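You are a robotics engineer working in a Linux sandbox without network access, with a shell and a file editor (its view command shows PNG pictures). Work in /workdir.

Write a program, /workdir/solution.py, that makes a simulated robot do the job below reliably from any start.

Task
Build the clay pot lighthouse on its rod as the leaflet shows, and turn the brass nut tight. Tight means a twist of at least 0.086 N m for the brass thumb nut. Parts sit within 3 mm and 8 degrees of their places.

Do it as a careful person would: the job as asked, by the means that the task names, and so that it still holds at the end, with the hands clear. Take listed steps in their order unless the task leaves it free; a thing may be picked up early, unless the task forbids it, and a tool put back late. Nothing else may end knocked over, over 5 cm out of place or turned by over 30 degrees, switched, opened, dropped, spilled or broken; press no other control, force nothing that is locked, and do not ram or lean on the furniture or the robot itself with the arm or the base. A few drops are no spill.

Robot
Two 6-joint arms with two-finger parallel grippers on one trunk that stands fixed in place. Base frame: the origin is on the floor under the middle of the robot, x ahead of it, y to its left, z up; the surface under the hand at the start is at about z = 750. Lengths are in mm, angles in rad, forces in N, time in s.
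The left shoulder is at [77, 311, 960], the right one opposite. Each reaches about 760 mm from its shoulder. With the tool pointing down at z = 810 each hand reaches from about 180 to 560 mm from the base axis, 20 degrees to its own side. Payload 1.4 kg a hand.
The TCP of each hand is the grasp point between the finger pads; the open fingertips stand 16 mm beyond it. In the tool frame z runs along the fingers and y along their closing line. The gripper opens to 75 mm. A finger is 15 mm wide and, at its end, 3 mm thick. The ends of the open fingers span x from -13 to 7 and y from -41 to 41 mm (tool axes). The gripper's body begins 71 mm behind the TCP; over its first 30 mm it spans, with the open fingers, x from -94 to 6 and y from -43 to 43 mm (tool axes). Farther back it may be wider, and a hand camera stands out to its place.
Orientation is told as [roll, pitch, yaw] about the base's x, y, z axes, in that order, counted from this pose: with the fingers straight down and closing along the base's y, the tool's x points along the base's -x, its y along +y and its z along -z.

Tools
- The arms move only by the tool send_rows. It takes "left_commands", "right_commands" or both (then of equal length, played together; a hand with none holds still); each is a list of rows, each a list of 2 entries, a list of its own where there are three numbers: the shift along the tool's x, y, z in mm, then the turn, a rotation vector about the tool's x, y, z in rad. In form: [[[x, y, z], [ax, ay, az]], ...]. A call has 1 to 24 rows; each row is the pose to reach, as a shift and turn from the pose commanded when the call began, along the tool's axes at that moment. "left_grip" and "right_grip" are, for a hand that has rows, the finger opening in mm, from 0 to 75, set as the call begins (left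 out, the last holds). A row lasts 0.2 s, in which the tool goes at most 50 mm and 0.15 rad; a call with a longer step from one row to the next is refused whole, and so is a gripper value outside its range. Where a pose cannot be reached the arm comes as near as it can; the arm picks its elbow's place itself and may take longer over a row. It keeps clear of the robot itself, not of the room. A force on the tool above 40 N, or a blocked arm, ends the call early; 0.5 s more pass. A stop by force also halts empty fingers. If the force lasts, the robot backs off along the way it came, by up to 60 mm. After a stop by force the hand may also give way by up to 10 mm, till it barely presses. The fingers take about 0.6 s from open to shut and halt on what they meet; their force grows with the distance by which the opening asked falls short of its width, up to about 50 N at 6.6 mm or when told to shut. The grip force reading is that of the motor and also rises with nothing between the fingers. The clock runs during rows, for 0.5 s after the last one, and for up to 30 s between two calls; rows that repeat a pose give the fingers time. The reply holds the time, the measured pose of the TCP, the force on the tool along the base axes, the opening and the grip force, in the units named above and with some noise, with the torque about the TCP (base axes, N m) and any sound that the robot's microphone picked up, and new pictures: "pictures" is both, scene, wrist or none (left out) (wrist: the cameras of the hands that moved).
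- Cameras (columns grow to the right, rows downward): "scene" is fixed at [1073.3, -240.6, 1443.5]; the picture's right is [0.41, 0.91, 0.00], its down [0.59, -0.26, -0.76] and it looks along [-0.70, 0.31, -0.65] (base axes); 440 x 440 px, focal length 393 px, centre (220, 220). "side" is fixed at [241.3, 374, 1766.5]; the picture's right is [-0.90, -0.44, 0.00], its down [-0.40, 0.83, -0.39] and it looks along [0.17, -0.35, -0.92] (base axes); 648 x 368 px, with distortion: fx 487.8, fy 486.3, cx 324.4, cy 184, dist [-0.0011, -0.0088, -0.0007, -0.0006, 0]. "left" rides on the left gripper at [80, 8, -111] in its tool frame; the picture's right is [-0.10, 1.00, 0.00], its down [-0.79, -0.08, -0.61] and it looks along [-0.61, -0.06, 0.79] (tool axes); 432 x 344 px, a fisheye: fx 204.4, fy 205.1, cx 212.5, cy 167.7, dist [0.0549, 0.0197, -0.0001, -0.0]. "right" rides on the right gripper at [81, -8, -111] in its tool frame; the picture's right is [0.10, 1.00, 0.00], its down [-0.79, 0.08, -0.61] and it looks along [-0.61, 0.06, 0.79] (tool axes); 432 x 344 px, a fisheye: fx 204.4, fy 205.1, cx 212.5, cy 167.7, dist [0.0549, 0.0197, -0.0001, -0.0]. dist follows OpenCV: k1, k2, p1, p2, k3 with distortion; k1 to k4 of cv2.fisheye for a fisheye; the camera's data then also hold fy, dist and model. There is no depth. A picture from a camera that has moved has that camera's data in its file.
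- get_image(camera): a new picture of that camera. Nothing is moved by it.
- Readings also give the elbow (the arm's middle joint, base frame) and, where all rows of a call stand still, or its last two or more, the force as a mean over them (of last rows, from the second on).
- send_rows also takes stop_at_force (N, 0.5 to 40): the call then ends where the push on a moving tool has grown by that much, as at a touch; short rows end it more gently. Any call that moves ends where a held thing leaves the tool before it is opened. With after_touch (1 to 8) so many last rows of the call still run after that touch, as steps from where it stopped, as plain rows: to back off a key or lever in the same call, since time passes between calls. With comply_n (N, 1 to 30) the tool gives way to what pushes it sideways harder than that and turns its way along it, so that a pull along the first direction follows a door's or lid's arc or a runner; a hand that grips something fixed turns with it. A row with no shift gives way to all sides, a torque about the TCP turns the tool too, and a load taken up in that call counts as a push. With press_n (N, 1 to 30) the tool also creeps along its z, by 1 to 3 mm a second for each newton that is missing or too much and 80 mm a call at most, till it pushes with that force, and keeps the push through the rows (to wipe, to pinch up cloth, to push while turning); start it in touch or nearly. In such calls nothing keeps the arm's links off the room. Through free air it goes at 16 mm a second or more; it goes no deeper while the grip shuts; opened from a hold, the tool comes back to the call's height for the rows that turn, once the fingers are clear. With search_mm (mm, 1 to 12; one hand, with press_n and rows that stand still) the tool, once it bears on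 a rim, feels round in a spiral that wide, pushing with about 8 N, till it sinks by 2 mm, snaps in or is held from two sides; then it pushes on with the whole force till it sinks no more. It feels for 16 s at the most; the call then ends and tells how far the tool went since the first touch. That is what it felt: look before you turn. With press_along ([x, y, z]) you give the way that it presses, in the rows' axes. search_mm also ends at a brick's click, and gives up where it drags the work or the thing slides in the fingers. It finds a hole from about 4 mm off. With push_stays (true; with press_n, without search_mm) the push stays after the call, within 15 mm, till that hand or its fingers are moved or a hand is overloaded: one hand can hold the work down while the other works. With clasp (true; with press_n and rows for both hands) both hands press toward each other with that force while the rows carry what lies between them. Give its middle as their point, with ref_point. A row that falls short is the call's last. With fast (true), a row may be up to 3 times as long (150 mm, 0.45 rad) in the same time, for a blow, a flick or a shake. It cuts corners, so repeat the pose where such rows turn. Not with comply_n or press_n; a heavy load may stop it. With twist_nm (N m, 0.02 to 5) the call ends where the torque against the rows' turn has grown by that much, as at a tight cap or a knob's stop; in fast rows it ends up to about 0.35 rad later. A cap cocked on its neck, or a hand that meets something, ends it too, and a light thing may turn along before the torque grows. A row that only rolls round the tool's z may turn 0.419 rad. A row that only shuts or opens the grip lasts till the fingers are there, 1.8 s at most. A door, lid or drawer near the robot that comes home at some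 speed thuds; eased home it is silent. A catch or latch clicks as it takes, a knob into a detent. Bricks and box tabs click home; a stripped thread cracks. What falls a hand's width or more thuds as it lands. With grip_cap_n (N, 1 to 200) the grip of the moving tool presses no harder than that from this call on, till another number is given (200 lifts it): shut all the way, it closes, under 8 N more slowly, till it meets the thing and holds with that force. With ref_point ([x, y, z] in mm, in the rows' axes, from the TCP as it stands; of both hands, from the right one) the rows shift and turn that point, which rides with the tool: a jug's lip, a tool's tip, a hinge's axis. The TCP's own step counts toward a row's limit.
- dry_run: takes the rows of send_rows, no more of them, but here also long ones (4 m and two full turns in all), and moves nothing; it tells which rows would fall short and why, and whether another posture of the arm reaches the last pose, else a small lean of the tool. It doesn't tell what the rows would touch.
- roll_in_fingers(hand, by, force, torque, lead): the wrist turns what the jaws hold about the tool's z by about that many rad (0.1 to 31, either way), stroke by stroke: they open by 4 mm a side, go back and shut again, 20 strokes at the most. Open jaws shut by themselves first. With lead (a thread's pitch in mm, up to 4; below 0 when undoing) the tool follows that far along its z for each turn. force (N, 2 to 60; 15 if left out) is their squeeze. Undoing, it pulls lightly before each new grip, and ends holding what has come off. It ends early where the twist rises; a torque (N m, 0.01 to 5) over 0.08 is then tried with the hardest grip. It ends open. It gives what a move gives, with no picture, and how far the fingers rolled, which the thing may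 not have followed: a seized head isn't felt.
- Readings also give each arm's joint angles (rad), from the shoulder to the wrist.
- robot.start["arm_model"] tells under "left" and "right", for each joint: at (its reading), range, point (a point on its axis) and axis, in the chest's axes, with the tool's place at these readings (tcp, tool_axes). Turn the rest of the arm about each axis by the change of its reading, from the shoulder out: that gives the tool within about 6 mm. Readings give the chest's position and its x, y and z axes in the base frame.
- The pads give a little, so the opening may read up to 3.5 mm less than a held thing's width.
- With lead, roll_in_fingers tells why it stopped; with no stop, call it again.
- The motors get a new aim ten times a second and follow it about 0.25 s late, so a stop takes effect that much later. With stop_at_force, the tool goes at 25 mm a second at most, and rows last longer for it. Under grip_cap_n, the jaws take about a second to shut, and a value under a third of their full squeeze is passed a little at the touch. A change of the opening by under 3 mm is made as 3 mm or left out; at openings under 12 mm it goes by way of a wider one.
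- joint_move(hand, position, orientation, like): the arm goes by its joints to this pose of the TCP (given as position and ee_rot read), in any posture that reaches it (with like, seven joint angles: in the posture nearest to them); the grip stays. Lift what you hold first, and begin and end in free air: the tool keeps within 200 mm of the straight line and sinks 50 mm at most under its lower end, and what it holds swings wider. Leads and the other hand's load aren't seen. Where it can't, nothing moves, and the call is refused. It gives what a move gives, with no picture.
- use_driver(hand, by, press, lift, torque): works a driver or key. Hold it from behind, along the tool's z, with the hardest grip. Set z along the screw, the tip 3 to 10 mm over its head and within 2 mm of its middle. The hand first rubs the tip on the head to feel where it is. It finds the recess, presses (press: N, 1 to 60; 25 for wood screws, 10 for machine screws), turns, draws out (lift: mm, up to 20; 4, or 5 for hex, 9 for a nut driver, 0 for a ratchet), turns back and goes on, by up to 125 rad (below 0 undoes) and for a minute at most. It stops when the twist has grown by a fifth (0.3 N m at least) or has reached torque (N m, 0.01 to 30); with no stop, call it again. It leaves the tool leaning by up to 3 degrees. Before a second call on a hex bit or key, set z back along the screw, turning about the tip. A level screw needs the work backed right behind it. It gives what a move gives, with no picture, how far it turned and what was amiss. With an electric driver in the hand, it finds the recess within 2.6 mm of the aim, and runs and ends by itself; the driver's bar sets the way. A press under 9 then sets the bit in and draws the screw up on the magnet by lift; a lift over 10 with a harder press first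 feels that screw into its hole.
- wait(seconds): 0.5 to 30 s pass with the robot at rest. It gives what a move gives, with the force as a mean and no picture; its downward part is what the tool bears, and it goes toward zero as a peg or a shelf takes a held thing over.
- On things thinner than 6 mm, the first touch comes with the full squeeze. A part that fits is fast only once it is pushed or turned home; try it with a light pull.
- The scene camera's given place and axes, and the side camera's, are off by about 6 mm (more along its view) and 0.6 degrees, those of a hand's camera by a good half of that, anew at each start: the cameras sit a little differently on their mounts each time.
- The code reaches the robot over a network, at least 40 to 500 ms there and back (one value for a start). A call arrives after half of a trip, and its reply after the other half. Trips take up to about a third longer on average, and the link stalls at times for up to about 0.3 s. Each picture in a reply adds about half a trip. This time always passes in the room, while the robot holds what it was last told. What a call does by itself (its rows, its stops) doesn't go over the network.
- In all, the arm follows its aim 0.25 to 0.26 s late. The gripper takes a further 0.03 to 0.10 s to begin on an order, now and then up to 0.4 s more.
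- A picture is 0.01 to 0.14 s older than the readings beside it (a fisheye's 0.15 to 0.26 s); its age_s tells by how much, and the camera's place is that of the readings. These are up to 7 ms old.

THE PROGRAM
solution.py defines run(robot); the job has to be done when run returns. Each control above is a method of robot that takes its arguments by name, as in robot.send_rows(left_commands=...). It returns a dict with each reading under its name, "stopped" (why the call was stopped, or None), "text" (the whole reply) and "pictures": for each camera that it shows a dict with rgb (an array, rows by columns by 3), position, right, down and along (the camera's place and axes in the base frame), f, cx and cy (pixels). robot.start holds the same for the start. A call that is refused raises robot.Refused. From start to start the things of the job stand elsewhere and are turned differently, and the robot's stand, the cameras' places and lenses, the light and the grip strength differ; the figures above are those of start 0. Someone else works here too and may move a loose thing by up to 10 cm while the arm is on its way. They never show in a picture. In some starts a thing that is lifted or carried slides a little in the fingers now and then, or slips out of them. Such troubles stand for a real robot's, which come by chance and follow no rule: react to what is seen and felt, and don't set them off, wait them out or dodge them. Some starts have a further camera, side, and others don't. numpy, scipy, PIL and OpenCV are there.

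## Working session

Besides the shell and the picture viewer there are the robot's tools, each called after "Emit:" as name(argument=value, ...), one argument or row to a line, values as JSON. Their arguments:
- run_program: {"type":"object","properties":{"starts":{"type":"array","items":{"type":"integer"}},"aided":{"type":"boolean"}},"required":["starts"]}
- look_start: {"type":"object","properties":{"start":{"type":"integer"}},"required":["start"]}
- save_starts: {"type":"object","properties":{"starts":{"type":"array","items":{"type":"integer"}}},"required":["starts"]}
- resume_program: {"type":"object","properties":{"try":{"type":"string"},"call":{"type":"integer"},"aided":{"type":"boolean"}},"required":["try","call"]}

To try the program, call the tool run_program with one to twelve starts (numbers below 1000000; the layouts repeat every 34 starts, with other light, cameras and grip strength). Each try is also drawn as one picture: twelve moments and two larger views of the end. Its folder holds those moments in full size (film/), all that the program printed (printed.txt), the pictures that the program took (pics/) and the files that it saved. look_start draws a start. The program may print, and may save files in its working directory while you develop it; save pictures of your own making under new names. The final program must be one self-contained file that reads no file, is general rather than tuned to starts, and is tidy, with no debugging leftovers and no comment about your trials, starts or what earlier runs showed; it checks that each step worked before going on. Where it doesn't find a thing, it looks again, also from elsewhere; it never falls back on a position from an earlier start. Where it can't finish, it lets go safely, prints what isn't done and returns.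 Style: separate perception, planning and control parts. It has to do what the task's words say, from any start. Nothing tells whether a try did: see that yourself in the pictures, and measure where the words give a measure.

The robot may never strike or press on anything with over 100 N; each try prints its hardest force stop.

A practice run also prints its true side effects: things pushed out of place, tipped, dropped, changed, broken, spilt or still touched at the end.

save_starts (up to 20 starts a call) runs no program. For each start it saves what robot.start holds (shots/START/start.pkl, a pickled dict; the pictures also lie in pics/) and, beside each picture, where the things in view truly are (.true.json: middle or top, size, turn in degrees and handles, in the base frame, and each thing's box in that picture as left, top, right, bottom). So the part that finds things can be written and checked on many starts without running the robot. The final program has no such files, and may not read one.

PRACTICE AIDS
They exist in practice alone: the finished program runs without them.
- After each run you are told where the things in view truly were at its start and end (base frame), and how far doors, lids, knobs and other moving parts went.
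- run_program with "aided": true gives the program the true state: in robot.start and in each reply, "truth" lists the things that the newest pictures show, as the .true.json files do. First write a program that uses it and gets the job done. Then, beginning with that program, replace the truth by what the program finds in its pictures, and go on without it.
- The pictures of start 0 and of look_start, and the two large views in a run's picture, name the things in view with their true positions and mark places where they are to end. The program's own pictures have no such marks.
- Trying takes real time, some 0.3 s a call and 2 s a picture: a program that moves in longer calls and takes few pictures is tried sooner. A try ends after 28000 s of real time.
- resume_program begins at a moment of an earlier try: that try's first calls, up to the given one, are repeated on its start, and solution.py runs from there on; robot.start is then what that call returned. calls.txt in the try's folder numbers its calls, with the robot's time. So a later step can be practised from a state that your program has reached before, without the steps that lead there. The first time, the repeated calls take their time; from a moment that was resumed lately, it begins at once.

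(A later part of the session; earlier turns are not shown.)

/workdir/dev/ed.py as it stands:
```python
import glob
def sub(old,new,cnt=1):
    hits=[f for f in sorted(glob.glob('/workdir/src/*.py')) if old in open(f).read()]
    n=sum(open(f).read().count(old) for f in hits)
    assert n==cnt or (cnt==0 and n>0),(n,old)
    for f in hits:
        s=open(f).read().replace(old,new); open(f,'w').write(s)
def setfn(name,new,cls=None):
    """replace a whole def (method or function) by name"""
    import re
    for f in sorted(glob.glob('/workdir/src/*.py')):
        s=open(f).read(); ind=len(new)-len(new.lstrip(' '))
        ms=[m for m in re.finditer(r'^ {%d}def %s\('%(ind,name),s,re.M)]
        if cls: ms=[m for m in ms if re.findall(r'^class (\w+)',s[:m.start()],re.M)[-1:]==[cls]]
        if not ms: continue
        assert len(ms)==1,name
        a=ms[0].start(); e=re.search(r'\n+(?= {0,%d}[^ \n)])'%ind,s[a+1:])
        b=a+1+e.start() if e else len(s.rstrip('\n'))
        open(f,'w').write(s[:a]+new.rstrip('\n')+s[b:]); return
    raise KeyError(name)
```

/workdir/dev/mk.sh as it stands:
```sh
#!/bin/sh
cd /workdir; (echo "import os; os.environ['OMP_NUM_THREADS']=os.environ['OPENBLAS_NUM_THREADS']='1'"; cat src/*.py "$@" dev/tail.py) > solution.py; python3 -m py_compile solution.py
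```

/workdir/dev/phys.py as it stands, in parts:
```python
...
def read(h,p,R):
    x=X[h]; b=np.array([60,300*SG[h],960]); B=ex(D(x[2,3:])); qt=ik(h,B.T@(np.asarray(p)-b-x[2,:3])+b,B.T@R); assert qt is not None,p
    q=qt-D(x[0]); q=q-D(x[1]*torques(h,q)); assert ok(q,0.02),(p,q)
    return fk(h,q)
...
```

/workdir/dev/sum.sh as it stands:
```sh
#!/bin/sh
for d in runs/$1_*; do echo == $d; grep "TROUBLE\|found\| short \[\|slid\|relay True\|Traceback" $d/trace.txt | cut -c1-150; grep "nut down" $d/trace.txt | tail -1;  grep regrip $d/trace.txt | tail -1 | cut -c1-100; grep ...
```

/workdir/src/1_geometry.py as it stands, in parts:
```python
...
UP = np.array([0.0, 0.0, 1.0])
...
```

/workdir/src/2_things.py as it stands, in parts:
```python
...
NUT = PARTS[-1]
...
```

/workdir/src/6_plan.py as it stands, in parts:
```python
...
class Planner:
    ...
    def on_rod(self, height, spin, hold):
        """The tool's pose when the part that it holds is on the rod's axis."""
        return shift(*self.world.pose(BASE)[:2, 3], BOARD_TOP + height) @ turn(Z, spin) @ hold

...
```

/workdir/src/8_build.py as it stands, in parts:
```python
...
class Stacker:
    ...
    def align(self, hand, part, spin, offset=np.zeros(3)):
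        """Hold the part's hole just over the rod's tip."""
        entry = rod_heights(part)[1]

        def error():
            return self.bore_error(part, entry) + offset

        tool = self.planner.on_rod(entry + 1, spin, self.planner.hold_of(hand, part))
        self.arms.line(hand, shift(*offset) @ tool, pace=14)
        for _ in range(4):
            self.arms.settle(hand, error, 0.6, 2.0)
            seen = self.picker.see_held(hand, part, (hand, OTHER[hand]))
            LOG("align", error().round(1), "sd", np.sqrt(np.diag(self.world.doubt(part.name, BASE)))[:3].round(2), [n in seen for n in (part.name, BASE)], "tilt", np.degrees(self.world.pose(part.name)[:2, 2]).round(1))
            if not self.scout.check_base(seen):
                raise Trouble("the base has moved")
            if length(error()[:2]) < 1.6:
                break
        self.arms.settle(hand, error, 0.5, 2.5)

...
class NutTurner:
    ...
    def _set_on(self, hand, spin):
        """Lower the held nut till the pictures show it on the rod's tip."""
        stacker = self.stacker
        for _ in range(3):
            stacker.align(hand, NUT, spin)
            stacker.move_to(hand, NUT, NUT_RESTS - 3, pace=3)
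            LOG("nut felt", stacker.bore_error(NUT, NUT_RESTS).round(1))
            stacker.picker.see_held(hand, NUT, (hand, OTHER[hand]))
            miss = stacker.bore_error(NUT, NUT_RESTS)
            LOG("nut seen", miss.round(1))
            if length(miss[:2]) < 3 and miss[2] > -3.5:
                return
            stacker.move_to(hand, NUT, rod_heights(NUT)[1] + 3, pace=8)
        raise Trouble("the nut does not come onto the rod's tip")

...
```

View /workdir/v.png

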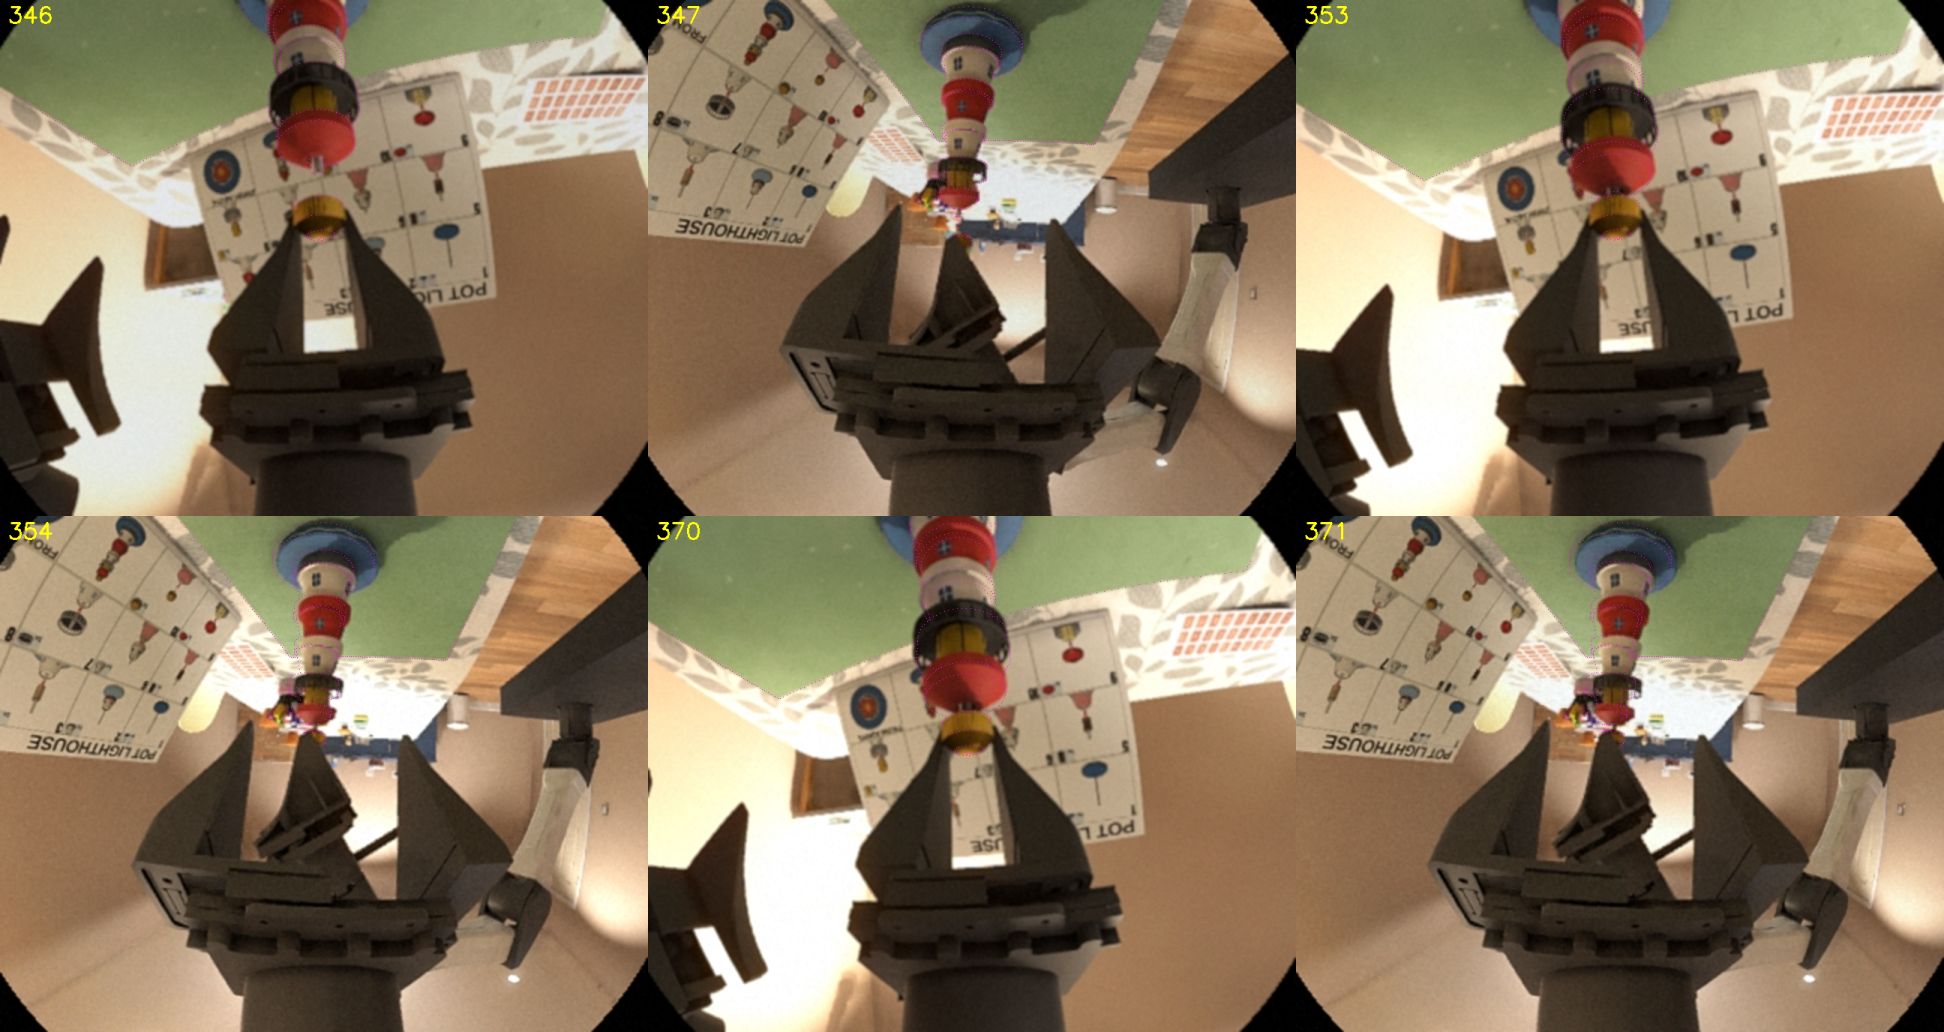

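```bash
cd /workdir && cat > /tmp/e3.py <<'E'
exec(open('dev/ed.py').read())
sub('tool = self.planner.on_rod(entry + 1, spin,','tool = self.planner.on_rod(entry + 4, spin,')
sub('''            stacker.align(hand, NUT, spin)
''','''            stacker.align(hand, NUT, spin, 2 * UP)      # its thread catches at the first touch
''')
E
python3 /tmp/e3.py; sh dev/mk.sh; cp -r src dev/vers/src_041
```

```text
(no output)
```

Emit:
run_program(
  starts=[204,207,209,211,214,220,223,224,225,233,235,237],
)

```text
start 204: the program ran to its end; ended at 782 s after 524 calls; force stops 0; side effects: none; picture: runs/041_start204/film.png
truly, at the start (base frame, mm): lighthouse base middle [514.0, 94.0, 866.0], turned -32.0 degrees; large pot middle [589.0, 361.0, 789.0], turned 76.0 degrees; long spacer middle [634.0, 123.0, 779.0], turned 124.0 degrees; medium pot middle [547.0, -175.0, 784.0], turned 99.0 degrees; short spacer middle [407.0, 58.0, 775.0], turned 25.0 degrees; small pot middle [451.0, 334.0, 779.0], turned -132.0 degrees; railed gallery middle [411.0, -284.0, 767.0], turned -71.0 degrees; lantern middle [488.0, 270.0, 772.0], turned 125.0 degrees; lantern roof middle [485.0, -71.0, 768.0], turned -19.0 degrees; brass thumb nut middle [434.0, 223.0, 768.0], turned 143.0 degrees; green project board middle [465.0, 40.0, 754.0], turned -90.0 degrees; statice sprig middle [591.0, 499.0, 793.0], turned 180.0 degrees; small cotton boll middle [587.0, 509.0, 788.0], turned 180.0 degrees; bunny tail middle [604.0, 523.0, 799.0], turned 180.0 degrees; seed head middle [606.0, 496.0, 794.0], turned 180.0 degrees; cotton boll middle [598.0, 537.0, 791.0], turned 180.0 degrees
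truly, at the end (base frame, mm): lighthouse base middle [526.0, 90.0, 866.0], turned -172.0 degrees; large pot middle [527.0, 90.0, 805.0], turned -131.0 degrees; long spacer middle [527.0, 90.0, 855.0], turned -32.0 degrees; medium pot middle [526.0, 90.0, 855.0], turned 11.0 degrees; small pot middle [527.0, 90.0, 895.0], turned 11.0 degrees; railed gallery middle [527.0, 90.0, 922.0], turned -160.0 degrees; lantern middle [527.0, 90.0, 932.0], turned -70.0 degrees; lantern roof middle [527.0, 90.0, 954.0], turned -170.0 degrees; brass thumb nut middle [526.0, 90.0, 972.0], turned 177.0 degrees; statice sprig middle [591.0, 499.0, 793.0], turned 180.0 degrees; small cotton boll middle [587.0, 509.0, 788.0], turned 180.0 degrees; seed head middle [606.0, 496.0, 794.0], turned 180.0 degrees; bunny tail middle [604.0, 523.0, 799.0], turned 180.0 degrees; straw flower middle [620.0, 504.0, 799.0], turned 180.0 degrees; cotton boll middle [598.0, 537.0, 791.0], turned 180.0 degrees; grey marker cap middle [643.0, 564.0, 845.0], turned -116.0 degrees
side camera left out
The lighthouse is built and its nut is tight.

start 207: the program ran to its end; ended at 750 s after 496 calls; force stops 0; side effects: none; picture: runs/041_start207/film.png
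truly, at the start (base frame, mm): lighthouse base middle [526.0, 106.0, 866.0], turned -86.0 degrees; large pot middle [588.0, 245.0, 789.0], turned -163.0 degrees; long spacer middle [463.0, 193.0, 779.0], turned -19.0 degrees; medium pot middle [570.0, -190.0, 784.0], turned -150.0 degrees; short spacer middle [480.0, -266.0, 775.0], turned 47.0 degrees; small pot middle [328.0, 267.0, 779.0], turned -110.0 degrees; railed gallery middle [357.0, -171.0, 767.0], turned 137.0 degrees; lantern middle [458.0, 281.0, 772.0], turned 138.0 degrees; lantern roof middle [604.0, -93.0, 768.0], turned -19.0 degrees; brass thumb nut middle [373.0, 15.0, 768.0], turned -90.0 degrees; green project board middle [466.0, 40.0, 754.0], turned -88.0 degrees
truly, at the end (base frame, mm): lighthouse base middle [529.0, 116.0, 866.0], turned 159.0 degrees; large pot middle [529.0, 116.0, 805.0], turned 36.0 degrees; long spacer middle [529.0, 116.0, 855.0], turned -128.0 degrees; medium pot middle [529.0, 116.0, 855.0], turned 141.0 degrees; short spacer middle [529.0, 116.0, 895.0], turned -31.0 degrees; small pot middle [529.0, 116.0, 895.0], turned 126.0 degrees; railed gallery middle [529.0, 116.0, 922.0], turned 13.0 degrees; lantern middle [529.0, 116.0, 932.0], turned -49.0 degrees; lantern roof middle [529.0, 116.0, 954.0], turned 176.0 degrees; brass thumb nut middle [529.0, 116.0, 972.0], turned -9.0 degrees; statice sprig middle [591.0, 499.0, 793.0], turned 180.0 degrees; small cotton boll middle [587.0, 509.0, 788.0], turned 180.0 degrees; seed head middle [606.0, 496.0, 794.0], turned 180.0 degrees; straw flower middle [620.0, 504.0, 799.0], turned 180.0 degrees; bunny tail middle [604.0, 523.0, 799.0], turned 180.0 degrees; cotton boll middle [598.0, 537.0, 791.0],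 turned 180.0 degrees
side camera left out
The lighthouse is built and its nut is tight.

start 209: the program ran to its end; ended at 892 s after 668 calls; force stops 0; side effects: tower nut is still touched; picture: runs/041_start209/film.png
truly, at the start (base frame, mm): lighthouse base middle [540.0, -93.0, 866.0], turned 90.0 degrees; large pot middle [383.0, 325.0, 789.0], turned -149.0 degrees; long spacer middle [228.0, -82.0, 770.0], turned 31.0 degrees; medium pot middle [481.0, -250.0, 784.0], turned -118.0 degrees; short spacer middle [562.0, -236.0, 775.0], turned 171.0 degrees; small pot middle [400.0, 112.0, 779.0], turned -153.0 degrees; railed gallery middle [402.0, -66.0, 767.0], turned -165.0 degrees; lantern middle [384.0, 189.0, 772.0], turned 40.0 degrees; lantern roof middle [565.0, 160.0, 768.0], turned 91.0 degrees; brass thumb nut middle [257.0, 10.0, 768.0], turned 21.0 degrees; statice sprig middle [541.0, 499.0, 793.0], turned 180.0 degrees; green project board middle [424.0, 49.0, 754.0], turned -91.0 degrees; seed head middle [556.0, 496.0, 794.0], turned 180.0 degrees; bunny tail middle [554.0, 523.0, 799.0], turned 180.0 degrees; straw flower middle [570.0, 504.0, 799.0], turned 180.0 degrees; cotton boll middle [548.0, 537.0, 791.0], turned 180.0 degrees
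truly, at the end (base frame, mm): lighthouse base middle [328.0, -383.0, 939.0], turned -119.0 degrees; large pot middle [311.0, -385.0, 880.0], turned -14.0 degrees; medium pot middle [324.0, -383.0, 929.0], turned 45.0 degrees; small pot middle [335.0, -382.0, 967.0], turned -4.0 degrees; railed gallery middle [342.0, -382.0, 994.0], turned -13.0 degrees; lantern middle [344.0, -382.0, 1004.0], turned 179.0 degrees; lantern roof middle [350.0, -381.0, 1025.0], turned -154.0 degrees; brass thumb nut middle [356.0, -381.0, 1042.0], turned 49.0 degrees; statice sprig middle [541.0, 499.0, 793.0], turned 180.0 degrees; seed head middle [556.0, 496.0, 794.0], turned 180.0 degrees; small cotton boll middle [537.0, 509.0, 788.0], turned 180.0 degrees; straw flower middle [570.0, 504.0, 799.0], turned 180.0 degrees; bunny tail middle [554.0, 523.0, 799.0], turned 180.0 degrees; cotton boll middle [548.0, 537.0, 791.0], turned 180.0 degrees; grey marker cap middle [593.0, 564.0, 845.0], turned -116.0 degrees; berry sprig middle [578.0, 515.0, 795.0], turned 180.0 degrees
Not done: there is no clear way for the right arm. Not on the rod: nothing. The nut is not tight.

start 211: the program ran to its end; ended at 868 s after 629 calls; force stops 0; side effects: none; picture: runs/041_start211/film.png
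truly, at the start (base frame, mm): lighthouse base middle [380.0, 175.0, 866.0], turned -78.0 degrees; large pot middle [512.0, 280.0, 789.0], turned -72.0 degrees; long spacer middle [330.0, 32.0, 779.0], turned -73.0 degrees; medium pot middle [578.0, 75.0, 784.0], turned -150.0 degrees; short spacer middle [638.0, -7.0, 775.0], turned -78.0 degrees; small pot middle [399.0, -18.0, 779.0], turned -136.0 degrees; railed gallery middle [364.0, -196.0, 767.0], turned -26.0 degrees; lantern middle [345.0, 352.0, 772.0], turned 138.0 degrees; lantern roof middle [317.0, -102.0, 768.0], turned -148.0 degrees; brass thumb nut middle [538.0, -154.0, 768.0], turned 110.0 degrees; green project board middle [474.0, 36.0, 754.0], turned -89.0 degrees
truly, at the end (base frame, mm): lighthouse base middle [368.0, 191.0, 866.0], turned 80.0 degrees; large pot middle [368.0, 190.0, 805.0], turned 96.0 degrees; long spacer middle [368.0, 192.0, 855.0], turned 132.0 degrees; medium pot middle [368.0, 191.0, 855.0], turned -70.0 degrees; small pot middle [368.0, 191.0, 895.0], turned 55.0 degrees; railed gallery middle [368.0, 191.0, 922.0], turned 100.0 degrees; lantern middle [368.0, 191.0, 932.0], turned -155.0 degrees; lantern roof middle [368.0, 191.0, 954.0], turned -83.0 degrees; brass thumb nut middle [368.0, 191.0, 972.0], turned 89.0 degrees; statice sprig middle [591.0, 499.0, 793.0], turned 180.0 degrees; small cotton boll middle [587.0, 509.0, 788.0], turned 180.0 degrees; seed head middle [606.0, 496.0, 794.0], turned 180.0 degrees; straw flower middle [620.0, 504.0, 799.0], turned -180.0 degrees; bunny tail middle [604.0, 523.0, 799.0], turned -180.0 degrees; cotton boll middle [598.0, 538.0, 791.0], turned -180.0 degrees; berry sprig middle [627.0, 515.0, 795.0],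 turned 180.0 degrees
The lighthouse is built and its nut is tight.

start 214: the program ran to its end; ended at 768 s after 509 calls; force stops 0; side effects: none; picture: runs/041_start214/film.png
truly, at the start (base frame, mm): lighthouse base middle [493.0, -25.0, 866.0], turned -172.0 degrees; large pot middle [517.0, 330.0, 789.0], turned 49.0 degrees; long spacer middle [453.0, -160.0, 779.0], turned 93.0 degrees; medium pot middle [528.0, -318.0, 784.0], turned 60.0 degrees; short spacer middle [392.0, -86.0, 775.0], turned 116.0 degrees; small pot middle [350.0, 302.0, 779.0], turned -148.0 degrees; railed gallery middle [437.0, -327.0, 767.0], turned 16.0 degrees; lantern middle [438.0, 307.0, 772.0], turned 4.0 degrees; lantern roof middle [304.0, 69.0, 768.0], turned -68.0 degrees; brass thumb nut middle [371.0, -304.0, 768.0], turned -25.0 degrees; statice sprig middle [591.0, 449.0, 793.0], turned 180.0 degrees; small cotton boll middle [587.0, 459.0, 788.0], turned 180.0 degrees; bunny tail middle [604.0, 473.0, 799.0], turned 180.0 degrees; seed head middle [606.0, 446.0, 794.0], turned 180.0 degrees; cotton boll middle [598.0, 487.0, 791.0], turned 180.0 degrees; straw flower middle [620.0, 454.0, 799.0], turned 180.0 degrees
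truly, at the end (base frame, mm): lighthouse base middle [510.0, -16.0, 866.0], turned -11.0 degrees; large pot middle [510.0, -17.0, 805.0], turned 135.0 degrees; long spacer middle [511.0, -16.0, 855.0], turned -70.0 degrees; medium pot middle [511.0, -16.0, 855.0], turned -103.0 degrees; short spacer middle [511.0, -17.0, 895.0], turned -114.0 degrees; small pot middle [511.0, -16.0, 895.0], turned 11.0 degrees; railed gallery middle [511.0, -16.0, 923.0], turned -117.0 degrees; lantern middle [511.0, -16.0, 932.0], turned 95.0 degrees; lantern roof middle [511.0, -17.0, 954.0], turned 83.0 degrees; brass thumb nut middle [510.0, -16.0, 972.0], turned 24.0 degrees; statice sprig middle [591.0, 449.0, 793.0], turned 180.0 degrees; small cotton boll middle [587.0, 459.0, 788.0], turned 180.0 degrees; seed head middle [606.0, 446.0, 794.0], turned 180.0 degrees; bunny tail middle [604.0, 473.0, 799.0], turned 180.0 degrees; straw flower middle [620.0, 454.0, 799.0], turned 180.0 degrees; cotton boll middle [598.0, 487.0, 791.0], turned 180.0 degrees
side camera left out
The lighthouse is built and its nut is tight.

start 220: the program ran to its end; ended at 519 s after 358 calls; force stops 0; side effects: none; picture: runs/041_start220/film.png
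truly, at the start (base frame, mm): lighthouse base middle [542.0, 98.0, 866.0], turned 0.0 degrees; large pot middle [469.0, 218.0, 789.0], turned -77.0 degrees; long spacer middle [504.0, 490.0, 779.0], turned 12.0 degrees; medium pot middle [419.0, -184.0, 784.0], turned 62.0 degrees; short spacer middle [564.0, -197.0, 775.0], turned -96.0 degrees; small pot middle [374.0, 392.0, 779.0], turned 61.0 degrees; railed gallery middle [324.0, 64.0, 767.0], turned 128.0 degrees; lantern middle [357.0, 297.0, 772.0], turned 139.0 degrees; lantern roof middle [439.0, 75.0, 768.0], turned -102.0 degrees; brass thumb nut middle [276.0, 228.0, 759.0], turned 112.0 degrees; green project board middle [467.0, 141.0, 754.0], turned -90.0 degrees
truly, at the end (base frame, mm): lighthouse base middle [540.0, 97.0, 866.0], turned 0.0 degrees; large pot middle [540.0, 97.0, 805.0], turned -62.0 degrees; long spacer middle [540.0, 97.0, 855.0], turned -55.0 degrees; medium pot middle [540.0, 98.0, 855.0], turned 99.0 degrees; short spacer middle [540.0, 96.0, 896.0], turned -52.0 degrees; small pot middle [540.0, 97.0, 895.0], turned -16.0 degrees; railed gallery middle [540.0, 97.0, 923.0], turned 112.0 degrees; lantern middle [540.0, 97.0, 933.0], turned 79.0 degrees; lantern roof middle [540.0, 97.0, 955.0], turned -140.0 degrees; brass thumb nut middle [540.0, 97.0, 979.0], turned 10.0 degrees; green project board middle [467.0, 141.0, 754.0], turned -90.0 degrees; statice sprig middle [591.0, 599.0, 793.0], turned 180.0 degrees; seed head middle [606.0, 596.0, 794.0], turned 180.0 degrees; straw flower middle [620.0, 604.0, 799.0], turned -180.0 degrees; bunny tail middle [604.0, 623.0, 799.0], turned -180.0 degrees; cotton boll middle [598.0, 638.0, 791.0], turned -180.0 degrees
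Not done: there is no clear way for the left arm. Not on the rod: nothing. The nut is not tight.

start 223: the program ran to its end; ended at 1037 s after 639 calls; force stops 0; side effects: none; picture: runs/041_start223/film.png
truly, at the start (base frame, mm): lighthouse base middle [564.0, 260.0, 866.0], turned 86.0 degrees; large pot middle [444.0, 278.0, 789.0], turned -177.0 degrees; long spacer middle [552.0, -52.0, 779.0], turned -41.0 degrees; medium pot middle [516.0, -352.0, 784.0], turned -146.0 degrees; short spacer middle [610.0, -279.0, 759.0], turned 91.0 degrees; small pot middle [296.0, 251.0, 779.0], turned -119.0 degrees; railed gallery middle [370.0, -317.0, 767.0], turned 25.0 degrees; lantern middle [328.0, 184.0, 772.0], turned -104.0 degrees; lantern roof middle [314.0, 7.0, 768.0], turned 93.0 degrees; brass thumb nut middle [284.0, -183.0, 768.0], turned 37.0 degrees; green project board middle [415.0, -10.0, 754.0], turned -90.0 degrees; pot lighthouse leaflet middle [709.0, -42.0, 883.0], turned -90.0 degrees; statice sprig middle [541.0, 449.0, 793.0], turned 180.0 degrees; seed head middle [556.0, 446.0, 794.0], turned 180.0 degrees; small cotton boll middle [537.0, 459.0, 788.0], turned 180.0 degrees
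truly, at the end (base frame, mm): lighthouse base middle [561.0, 266.0, 866.0], turned -10.0 degrees; large pot middle [562.0, 267.0, 805.0], turned 57.0 degrees; long spacer middle [562.0, 267.0, 855.0], turned -138.0 degrees; medium pot middle [562.0, 267.0, 855.0], turned 66.0 degrees; short spacer middle [562.0, 267.0, 895.0], turned 2.0 degrees; small pot middle [562.0, 267.0, 895.0], turned 167.0 degrees; railed gallery middle [562.0, 267.0, 922.0], turned -58.0 degrees; lantern middle [562.0, 267.0, 932.0], turned 143.0 degrees; lantern roof middle [562.0, 267.0, 954.0], turned -6.0 degrees; brass thumb nut middle [561.0, 266.0, 972.0], turned 165.0 degrees; statice sprig middle [541.0, 449.0, 793.0], turned 180.0 degrees; small cotton boll middle [537.0, 459.0, 788.0], turned 180.0 degrees; seed head middle [556.0, 446.0, 794.0], turned 180.0 degrees; bunny tail middle [554.0, 473.0, 799.0], turned 180.0 degrees; straw flower middle [570.0, 454.0, 799.0], turned 180.0 degrees; grey marker cap middle [593.0, 514.0, 845.0], turned -116.0 degrees
side camera left out
The lighthouse is built and its nut is tight.

start 224: the program ran to its end; ended at 729 s after 485 calls; force stops 0; side effects: none; picture: runs/041_start224/film.png
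truly, at the start (base frame, mm): lighthouse base middle [539.0, -160.0, 866.0], turned 7.0 degrees; large pot middle [365.0, 335.0, 789.0], turned 153.0 degrees; long spacer middle [314.0, 198.0, 779.0], turned 74.0 degrees; medium pot middle [536.0, -358.0, 784.0], turned -51.0 degrees; short spacer middle [229.0, 13.0, 766.0], turned 134.0 degrees; small pot middle [268.0, -76.0, 779.0], turned -36.0 degrees; railed gallery middle [344.0, -10.0, 767.0], turned 86.0 degrees; lantern middle [305.0, 55.0, 772.0], turned 1.0 degrees; lantern roof middle [337.0, -228.0, 768.0], turned -48.0 degrees; brass thumb nut middle [564.0, 17.0, 768.0], turned -158.0 degrees; green project board middle [415.0, -10.0, 754.0], turned -90.0 degrees
truly, at the end (base frame, mm): lighthouse base middle [538.0, -149.0, 866.0], turned -75.0 degrees; large pot middle [539.0, -149.0, 805.0], turned 78.0 degrees; long spacer middle [538.0, -148.0, 855.0], turned 0.0 degrees; medium pot middle [539.0, -148.0, 855.0], turned -98.0 degrees; short spacer middle [539.0, -149.0, 895.0], turned 12.0 degrees; small pot middle [538.0, -149.0, 895.0], turned -145.0 degrees; railed gallery middle [538.0, -149.0, 922.0], turned 5.0 degrees; lantern middle [538.0, -149.0, 932.0], turned -94.0 degrees; lantern roof middle [538.0, -149.0, 954.0], turned -103.0 degrees; brass thumb nut middle [538.0, -149.0, 972.0], turned -57.0 degrees; statice sprig middle [541.0, 449.0, 793.0], turned 180.0 degrees; grey marker cap middle [593.0, 514.0, 845.0], turned -116.0 degrees; mint marker cap middle [607.0, 498.0, 842.0], turned -126.0 degrees; lemon yellow marker cap middle [580.0, 543.0, 838.0], turned -175.0 degrees; lilac marker cap middle [620.0, 524.0, 858.0], turned 160.0 degrees; royal blue marker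 cap middle [616.0, 536.0, 858.0], turned 3.0 degrees
The lighthouse is built and its nut is tight.

start 225: the program ran to its end; ended at 865 s after 521 calls; force stops 0; side effects: none; picture: runs/041_start225/film.png
truly, at the start (base frame, mm): lighthouse base middle [395.0, -10.0, 866.0], turned -90.0 degrees; large pot middle [209.0, 191.0, 789.0], turned 166.0 degrees; long spacer middle [486.0, 58.0, 779.0], turned 104.0 degrees; medium pot middle [456.0, -323.0, 784.0], turned -40.0 degrees; short spacer middle [330.0, -221.0, 775.0], turned 1.0 degrees; small pot middle [367.0, 265.0, 779.0], turned -132.0 degrees; railed gallery middle [215.0, -305.0, 767.0], turned 103.0 degrees; lantern middle [524.0, -121.0, 772.0], turned 161.0 degrees; lantern roof middle [264.0, 3.0, 768.0], turned 115.0 degrees; brass thumb nut middle [349.0, 172.0, 768.0], turned 15.0 degrees; green project board middle [365.0, -10.0, 754.0], turned -90.0 degrees; pot lighthouse leaflet middle [654.0, -59.0, 883.0], turned -90.0 degrees
truly, at the end (base frame, mm): lighthouse base middle [394.0, 10.0, 866.0], turned 86.0 degrees; large pot middle [394.0, 9.0, 805.0], turned -108.0 degrees; medium pot middle [395.0, 10.0, 855.0], turned 156.0 degrees; short spacer middle [394.0, 10.0, 895.0], turned 135.0 degrees; small pot middle [394.0, 10.0, 895.0], turned 30.0 degrees; railed gallery middle [394.0, 10.0, 922.0], turned -60.0 degrees; lantern middle [394.0, 10.0, 932.0], turned -5.0 degrees; lantern roof middle [394.0, 10.0, 954.0], turned -133.0 degrees; brass thumb nut middle [394.0, 10.0, 972.0], turned -14.0 degrees; statice sprig middle [491.0, 449.0, 793.0], turned 180.0 degrees; seed head middle [506.0, 446.0, 794.0], turned 180.0 degrees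; straw flower middle [520.0, 454.0, 799.0], turned 180.0 degrees; small cotton boll middle [487.0, 459.0, 788.0], turned 180.0 degrees; bunny tail middle [504.0, 473.0, 799.0], turned 180.0 degrees; grey marker cap middle [543.0, 514.0, 845.0], turned -116.0 degrees; mint marker cap middle [557.0, 498.0, 842.0], turned -126.0 degrees
side camera left out
The lighthouse is built and its nut is tight.

start 233: the program ran to its end; ended at 754 s after 550 calls; force stops 0; side effects: none; picture: runs/041_start233/film.png
truly, at the start (base frame, mm): lighthouse base middle [327.0, 207.0, 866.0], turned -177.0 degrees; large pot middle [481.0, 347.0, 789.0], turned -105.0 degrees; long spacer middle [209.0, -9.0, 779.0], turned -113.0 degrees; medium pot middle [491.0, -248.0, 784.0], turned 89.0 degrees; short spacer middle [248.0, -54.0, 775.0], turned -83.0 degrees; small pot middle [394.0, 431.0, 779.0], turned -93.0 degrees; railed gallery middle [262.0, -138.0, 767.0], turned -101.0 degrees; lantern middle [280.0, 100.0, 772.0], turned -77.0 degrees; lantern roof middle [522.0, 176.0, 768.0], turned -98.0 degrees; brass thumb nut middle [284.0, 18.0, 768.0], turned -78.0 degrees; green project board middle [365.0, 90.0, 754.0], turned -90.0 degrees; statice sprig middle [491.0, 549.0, 793.0], turned 180.0 degrees; seed head middle [506.0, 546.0, 794.0], turned 180.0 degrees; small cotton boll middle [487.0, 559.0, 788.0], turned 180.0 degrees; straw flower middle [520.0, 554.0, 799.0], turned 180.0 degrees; bunny tail middle [504.0, 573.0, 799.0], turned 180.0 degrees
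truly, at the end (base frame, mm): lighthouse base middle [305.0, 211.0, 866.0], turned 56.0 degrees; large pot middle [306.0, 211.0, 805.0], turned 46.0 degrees; medium pot middle [306.0, 211.0, 855.0], turned 10.0 degrees; short spacer middle [306.0, 211.0, 895.0], turned 111.0 degrees; small pot middle [306.0, 211.0, 894.0], turned 34.0 degrees; railed gallery middle [306.0, 211.0, 922.0], turned 114.0 degrees; lantern middle [306.0, 211.0, 932.0], turned 122.0 degrees; lantern roof middle [305.0, 211.0, 954.0], turned 2.0 degrees; brass thumb nut middle [305.0, 211.0, 972.0], turned -25.0 degrees; statice sprig middle [491.0, 549.0, 793.0], turned 180.0 degrees; seed head middle [506.0, 546.0, 794.0], turned 180.0 degrees; bunny tail middle [504.0, 573.0, 799.0], turned 180.0 degrees; mint marker cap middle [557.0, 598.0, 842.0], turned -126.0 degrees; grey marker cap middle [543.0, 614.0, 845.0], turned -116.0 degrees; cotton boll middle [498.0, 587.0, 791.0], turned 180.0 degrees; dried flower pot middle [513.0, 562.0, 770.0], turned 180.0 degrees
The lighthouse is built and its nut is tight.

start 235: the program ran to its end; ended at 717 s after 522 calls; force stops 0; side effects: none; picture: runs/041_start235/film.png
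truly, at the start (base frame, mm): lighthouse base middle [359.0, 116.0, 866.0], turned -103.0 degrees; large pot middle [478.0, 264.0, 789.0], turned -11.0 degrees; long spacer middle [311.0, 456.0, 770.0], turned 43.0 degrees; medium pot middle [445.0, -126.0, 784.0], turned 129.0 degrees; short spacer middle [484.0, -225.0, 775.0], turned -138.0 degrees; small pot middle [331.0, 250.0, 779.0], turned 11.0 degrees; railed gallery middle [521.0, 22.0, 767.0], turned 25.0 degrees; lantern middle [605.0, 4.0, 766.0], turned -86.0 degrees; lantern roof middle [278.0, -106.0, 768.0], turned -91.0 degrees; brass thumb nut middle [252.0, 88.0, 768.0], turned -170.0 degrees; green project board middle [415.0, 90.0, 754.0], turned -90.0 degrees; statice sprig middle [541.0, 549.0, 793.0], turned 180.0 degrees; seed head middle [556.0, 546.0, 794.0], turned 180.0 degrees
truly, at the end (base frame, mm): lighthouse base middle [355.0, 123.0, 866.0], turned 126.0 degrees; large pot middle [354.0, 123.0, 805.0], turned 179.0 degrees; medium pot middle [355.0, 123.0, 855.0], turned -9.0 degrees; small pot middle [354.0, 123.0, 895.0], turned -120.0 degrees; railed gallery middle [354.0, 123.0, 923.0], turned -84.0 degrees; lantern middle [354.0, 123.0, 933.0], turned 165.0 degrees; lantern roof middle [355.0, 123.0, 955.0], turned 113.0 degrees; brass thumb nut middle [355.0, 123.0, 973.0], turned -35.0 degrees; statice sprig middle [541.0, 549.0, 793.0], turned 180.0 degrees; seed head middle [556.0, 546.0, 794.0], turned 180.0 degrees; small cotton boll middle [537.0, 559.0, 788.0], turned 180.0 degrees; straw flower middle [570.0, 554.0, 799.0], turned 180.0 degrees; bunny tail middle [554.0, 573.0, 799.0], turned 180.0 degrees; cotton boll middle [548.0, 587.0, 791.0], turned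 180.0 degrees; mint marker cap middle [607.0, 598.0, 842.0], turned -126.0 degrees; grey marker cap middle [593.0, 614.0, 845.0], turned -116.0 degrees
The lighthouse is built and its nut is tight.

start 237: the program ran to its end; ended at 980 s after 590 calls; force stops 0; side effects: none; picture: runs/041_start237/film.png
truly, at the start (base frame, mm): lighthouse base middle [496.0, 31.0, 866.0], turned -16.0 degrees; large pot middle [303.0, 50.0, 789.0], turned 94.0 degrees; long spacer middle [381.0, 292.0, 779.0], turned 134.0 degrees; medium pot middle [482.0, -377.0, 782.0], turned -56.0 degrees; short spacer middle [568.0, -145.0, 775.0], turned 171.0 degrees; small pot middle [304.0, 226.0, 779.0], turned -166.0 degrees; railed gallery middle [322.0, -304.0, 767.0], turned -15.0 degrees; lantern middle [382.0, 364.0, 763.0], turned 0.0 degrees; lantern roof middle [409.0, -132.0, 768.0], turned -18.0 degrees; brass thumb nut middle [296.0, -89.0, 768.0], turned -9.0 degrees; green project board middle [417.0, -16.0, 754.0], turned -90.0 degrees; pot lighthouse leaflet middle [713.0, -110.0, 883.0], turned -90.0 degrees
truly, at the end (base frame, mm): lighthouse base middle [508.0, 35.0, 866.0], turned -133.0 degrees; large pot middle [508.0, 35.0, 805.0], turned -19.0 degrees; long spacer middle [508.0, 34.0, 855.0], turned -41.0 degrees; medium pot middle [508.0, 35.0, 855.0], turned -66.0 degrees; short spacer middle [508.0, 34.0, 895.0], turned 101.0 degrees; small pot middle [508.0, 35.0, 895.0], turned 82.0 degrees; railed gallery middle [508.0, 35.0, 922.0], turned -46.0 degrees; lantern middle [508.0, 35.0, 932.0], turned 62.0 degrees; lantern roof middle [509.0, 35.0, 954.0], turned -145.0 degrees; brass thumb nut middle [508.0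, 35.0, 972.0], turned 78.0 degrees; statice sprig middle [541.0, 449.0, 793.0], turned 180.0 degrees; small cotton boll middle [537.0, 459.0, 788.0], turned 180.0 degrees; seed head middle [556.0, 446.0, 794.0], turned 180.0 degrees; bunny tail middle [554.0, 473.0, 799.0], turned 180.0 degrees; straw flower middle [570.0, 454.0, 799.0], turned 180.0 degrees; grey marker cap middle [593.0, 514.0, 845.0], turned -116.0 degrees
side camera left out
The lighthouse is built and its nut is tight.
```

```bash
cd /workdir; sh dev/sum.sh 041
```

```text
== runs/041_start204
337/425 nut down [ 1.2 -1.2 -1.2] first turn 75.0
514/764 regrip [ 0.6 -2.1 -4.2] nut [  0.5   0.5 205.4] [True, True] base [522.4  88.9]
[-0.01  0.  ] 12.8 [0.26 0.33] 14.5 [0.3  0.43] 13.5 24
== runs/041_start207
343/422 nut down [-0.7  0.1 -1.2] first turn 69.0
484/729 regrip [ 1.9  4.6 -1.5] nut [ -0.4  -0.9 204.8] [True, True] base [526.5 122.6]
[0.19 0.18] 13.7 [0.34 0.38] 12.5 [0.2  0.28] 12.3 21
== runs/041_start209
476/537 TROUBLE a pose is out of the right arm's reach
626/772 TROUBLE a pose is out of the right arm's reach
628/776 TROUBLE there is no clear way for the right arm
630/782 TROUBLE there is no clear way for the right arm
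632/788 TROUBLE there is no clear way for the right arm
634/794 TROUBLE there is no clear way for the right arm
636/800 TROUBLE there is no clear way for the right arm
638/805 TROUBLE there is no clear way for the right arm
640/812 TROUBLE there is no clear way for the right arm
642/817 TROUBLE there is no clear way for the right arm
644/823 TROUBLE there is no clear way for the right arm
646/829 TROUBLE there is no clear way for the right arm
648/835 TROUBLE there is no clear way for the right arm
650/841 TROUBLE there is no clear way for the right arm
652/847 TROUBLE there is no clear way for the right arm
654/853 TROUBLE there is no clear way for the right arm
656/859 TROUBLE there is no clear way for the right arm
658/865 TROUBLE there is no clear way for the right arm
660/870 TROUBLE there is no clear way for the right arm
662/876 TROUBLE there is no clear way for the right arm
664/882 TROUBLE there is no clear way for the right arm
666/888 TROUBLE there is no clear way for the right arm
389/403 nut down [-0.2  1.3 -1.6] first turn 44.0
617/758 regrip [ 7.2 -1.9 -4.2] nut [ -0.   -0.1 205.4] [True, True] base [577.3 -99.6]
[0.18 0.37] 12.3 [0.1 0.4] 11.2 [0.19 0.24] 11.9 26
== runs/041_start211
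42/67 TROUBLE the left arm stopped: stopped in row 8 (left hand): the held thing left the tool; the commanded pose is now the measured one
49/70 found {'large pot': [[0.9, -0.1, -0.3], [528.1, 237.6, 796.2]]}
57/90 found {'large pot': [[0.9, -0.1, -0.3], [528.7, 238.5, 796.5]]}
57/90 grasp large pot left lean 112 cost 21.8 open 75 relay True at [534. 238. 795.] z [ 0.1 -0.  -1. ]
82/130 found {'large pot': [[-0.0, -1.0, -0.3], [504.0, 8.8, 795.6]]}
456/535 nut down [ 0.2  0.1 -0.7] first turn 69.0
620/852 regrip [-0.4  2.1 -1.3] nut [  0.    1.1 205.5] [True, True] base [362.9 187.6]
[0.16 0.24] 13.6 [0.32 0.33] 13.7 [0.21 0.37] 13.5 21
== runs/041_start214
314/399 nut down [-0.   0.4 -2.4] first turn 38.0
499/750 regrip [7.9 1.1 1.8] nut [  0.3  -0.8 205. ] [True, True] base [509.2 -22.4]
[0.23 0.17] 10.6 [0.24 0.4 ] 14.8 [0.24 0.35] 12.4 25
== runs/041_start220
356/513 TROUBLE there is no clear way for the left arm
356/513 TROUBLE there is no clear way for the left arm
356/513 TROUBLE there is no clear way for the left arm
356/513 TROUBLE there is no clear way for the left arm
356/513 TROUBLE there is no clear way for the left arm
356/513 TROUBLE there is no clear way for the left arm
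356/513 TROUBLE there is no clear way for the left arm
356/513 TROUBLE there is no clear way for the left arm
356/513 TROUBLE there is no clear way for the left arm
356/513 TROUBLE there is no clear way for the left arm
356/513 TROUBLE there is no clear way for the left arm
356/513 TROUBLE there is no clear way for the left arm
356/513 TROUBLE there is no clear way for the left arm
356/513 TROUBLE there is no clear way for the left arm
356/513 TROUBLE there is no clear way for the left arm
356/513 TROUBLE there is no clear way for the left arm
356/513 TROUBLE there is no clear way for the left arm
356/513 TROUBLE there is no clear way for the left arm
356/513 TROUBLE there is no clear way for the left arm
356/513 TROUBLE there is no clear way for the left arm
356/513 TROUBLE there is no clear way for the left arm
356/513 TROUBLE there is no clear way for the left arm
350/502 nut down [-0.9  0.2 -1.7] first turn 19.0
0
== runs/041_start223
106/162 grasp medium pot right lean 56 cost 7.1 open 71 relay True at [ 509. -352.  796.] z [ 0.8  0.2 -0.6]
136/219 found {'medium pot': [[0.0, 0.0, 1.0], [440.6, -9.7, 759.1]]}
194/303 slid in the fingers
412/596 TROUBLE the left arm stopped: stopped in row 14 (left hand): the held thing left the tool; the commanded pose is now the measured one
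418/601 found {'brass thumb nut': [[-0.5, 0.0, -0.8], [528.5, 121.1, 774.1]]}
425/619 found {'brass thumb nut': [[-0.0, 0.0, 1.0], [523.9, 120.9, 759.1]]}
474/679 nut down [ 2.4  0.5 -2.3] first turn 69.0
628/1016 regrip [-1.5 -0.3 -2.3] nut [ -0.1  -0.6 205.3] [True, True] base [552.  261.7]
[0.   0.05] 13.3 [0.25 0.25] 15.2 [0.2  0.41] 13.4 20
== runs/041_start224
313/395 nut down [-0.6 -0.  -1.2] first turn 44.0
473/708 regrip [-1.7 -2.4 -2.4] nut [ -0.9  -1.2 205.2] [True, True] base [ 538.  -152.2]
[0.16 0.39] 13.6 [0.21 0.34] 12.7 [0.22 0.35] 11.3 21
== runs/041_start225
347/497 nut down [-0.9 -0.7 -1.4] first turn 44.0
510/844 regrip [ 2.1  1.8 -1.1] nut [ -0.5  -0.3 205.6] [True, True] base [394.1   5.6]
[0.19 0.22] 10.5 [0.25 0.37] 12.7 [0.37 0.39] 11.6 21
== runs/041_start233
163/195 TROUBLE the left arm stopped: stopped in row 7 (left hand): the held thing left the tool; the commanded pose is now the measured one
170/198 found {'short spacer': [[-0.8, 0.6, -0.0], [419.9, -55.1, 768.3]]}
178/212 found {'short spacer': [[-0.8, 0.6, 0.0], [419.8, -55.3, 768.0]]}
388/446 nut down [-0.8 -0.1 -0.9] first turn 75.0
541/738 regrip [ 1.6  0.8 -0.3] nut [  0.2   0.9 205.2] [True, True] base [302.5 211.8]
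[0.1  0.22] 12.1 [0.26 0.31] 13.4 [0.33 0.42] 13.6 20
== runs/041_start235
264/297 slid in the fingers
266/297 TROUBLE the lantern cannot go on the rod as it is held
281/324 found {'lantern': [[-0.4, 0.9, -0.0], [422.5, -34.1, 771.3]]}
380/433 nut down [ 0.  -2.1 -0.9] first turn 50.0
514/702 regrip [ 0.5  0.  -0.4] nut [  0.4  -0.4 205.6] [True, True] base [351.2 120.8]
[0.14 0.03] 12.6 [0.48 0.4 ] 13.7 [0.25 0.45] 11.3 19
== runs/041_start237
401/581 nut down [ 1.   0.1 -0.7] first turn 31.0
582/962 regrip [ 0.2 -0.3 -1.9] nut [  0.3  -0.7 204.8] [True, True] base [503.1  31.7]
[0.07 0.05] 12.9 [0.22 0.38] 13.3 [0.24 0.35] 13.7 24
```

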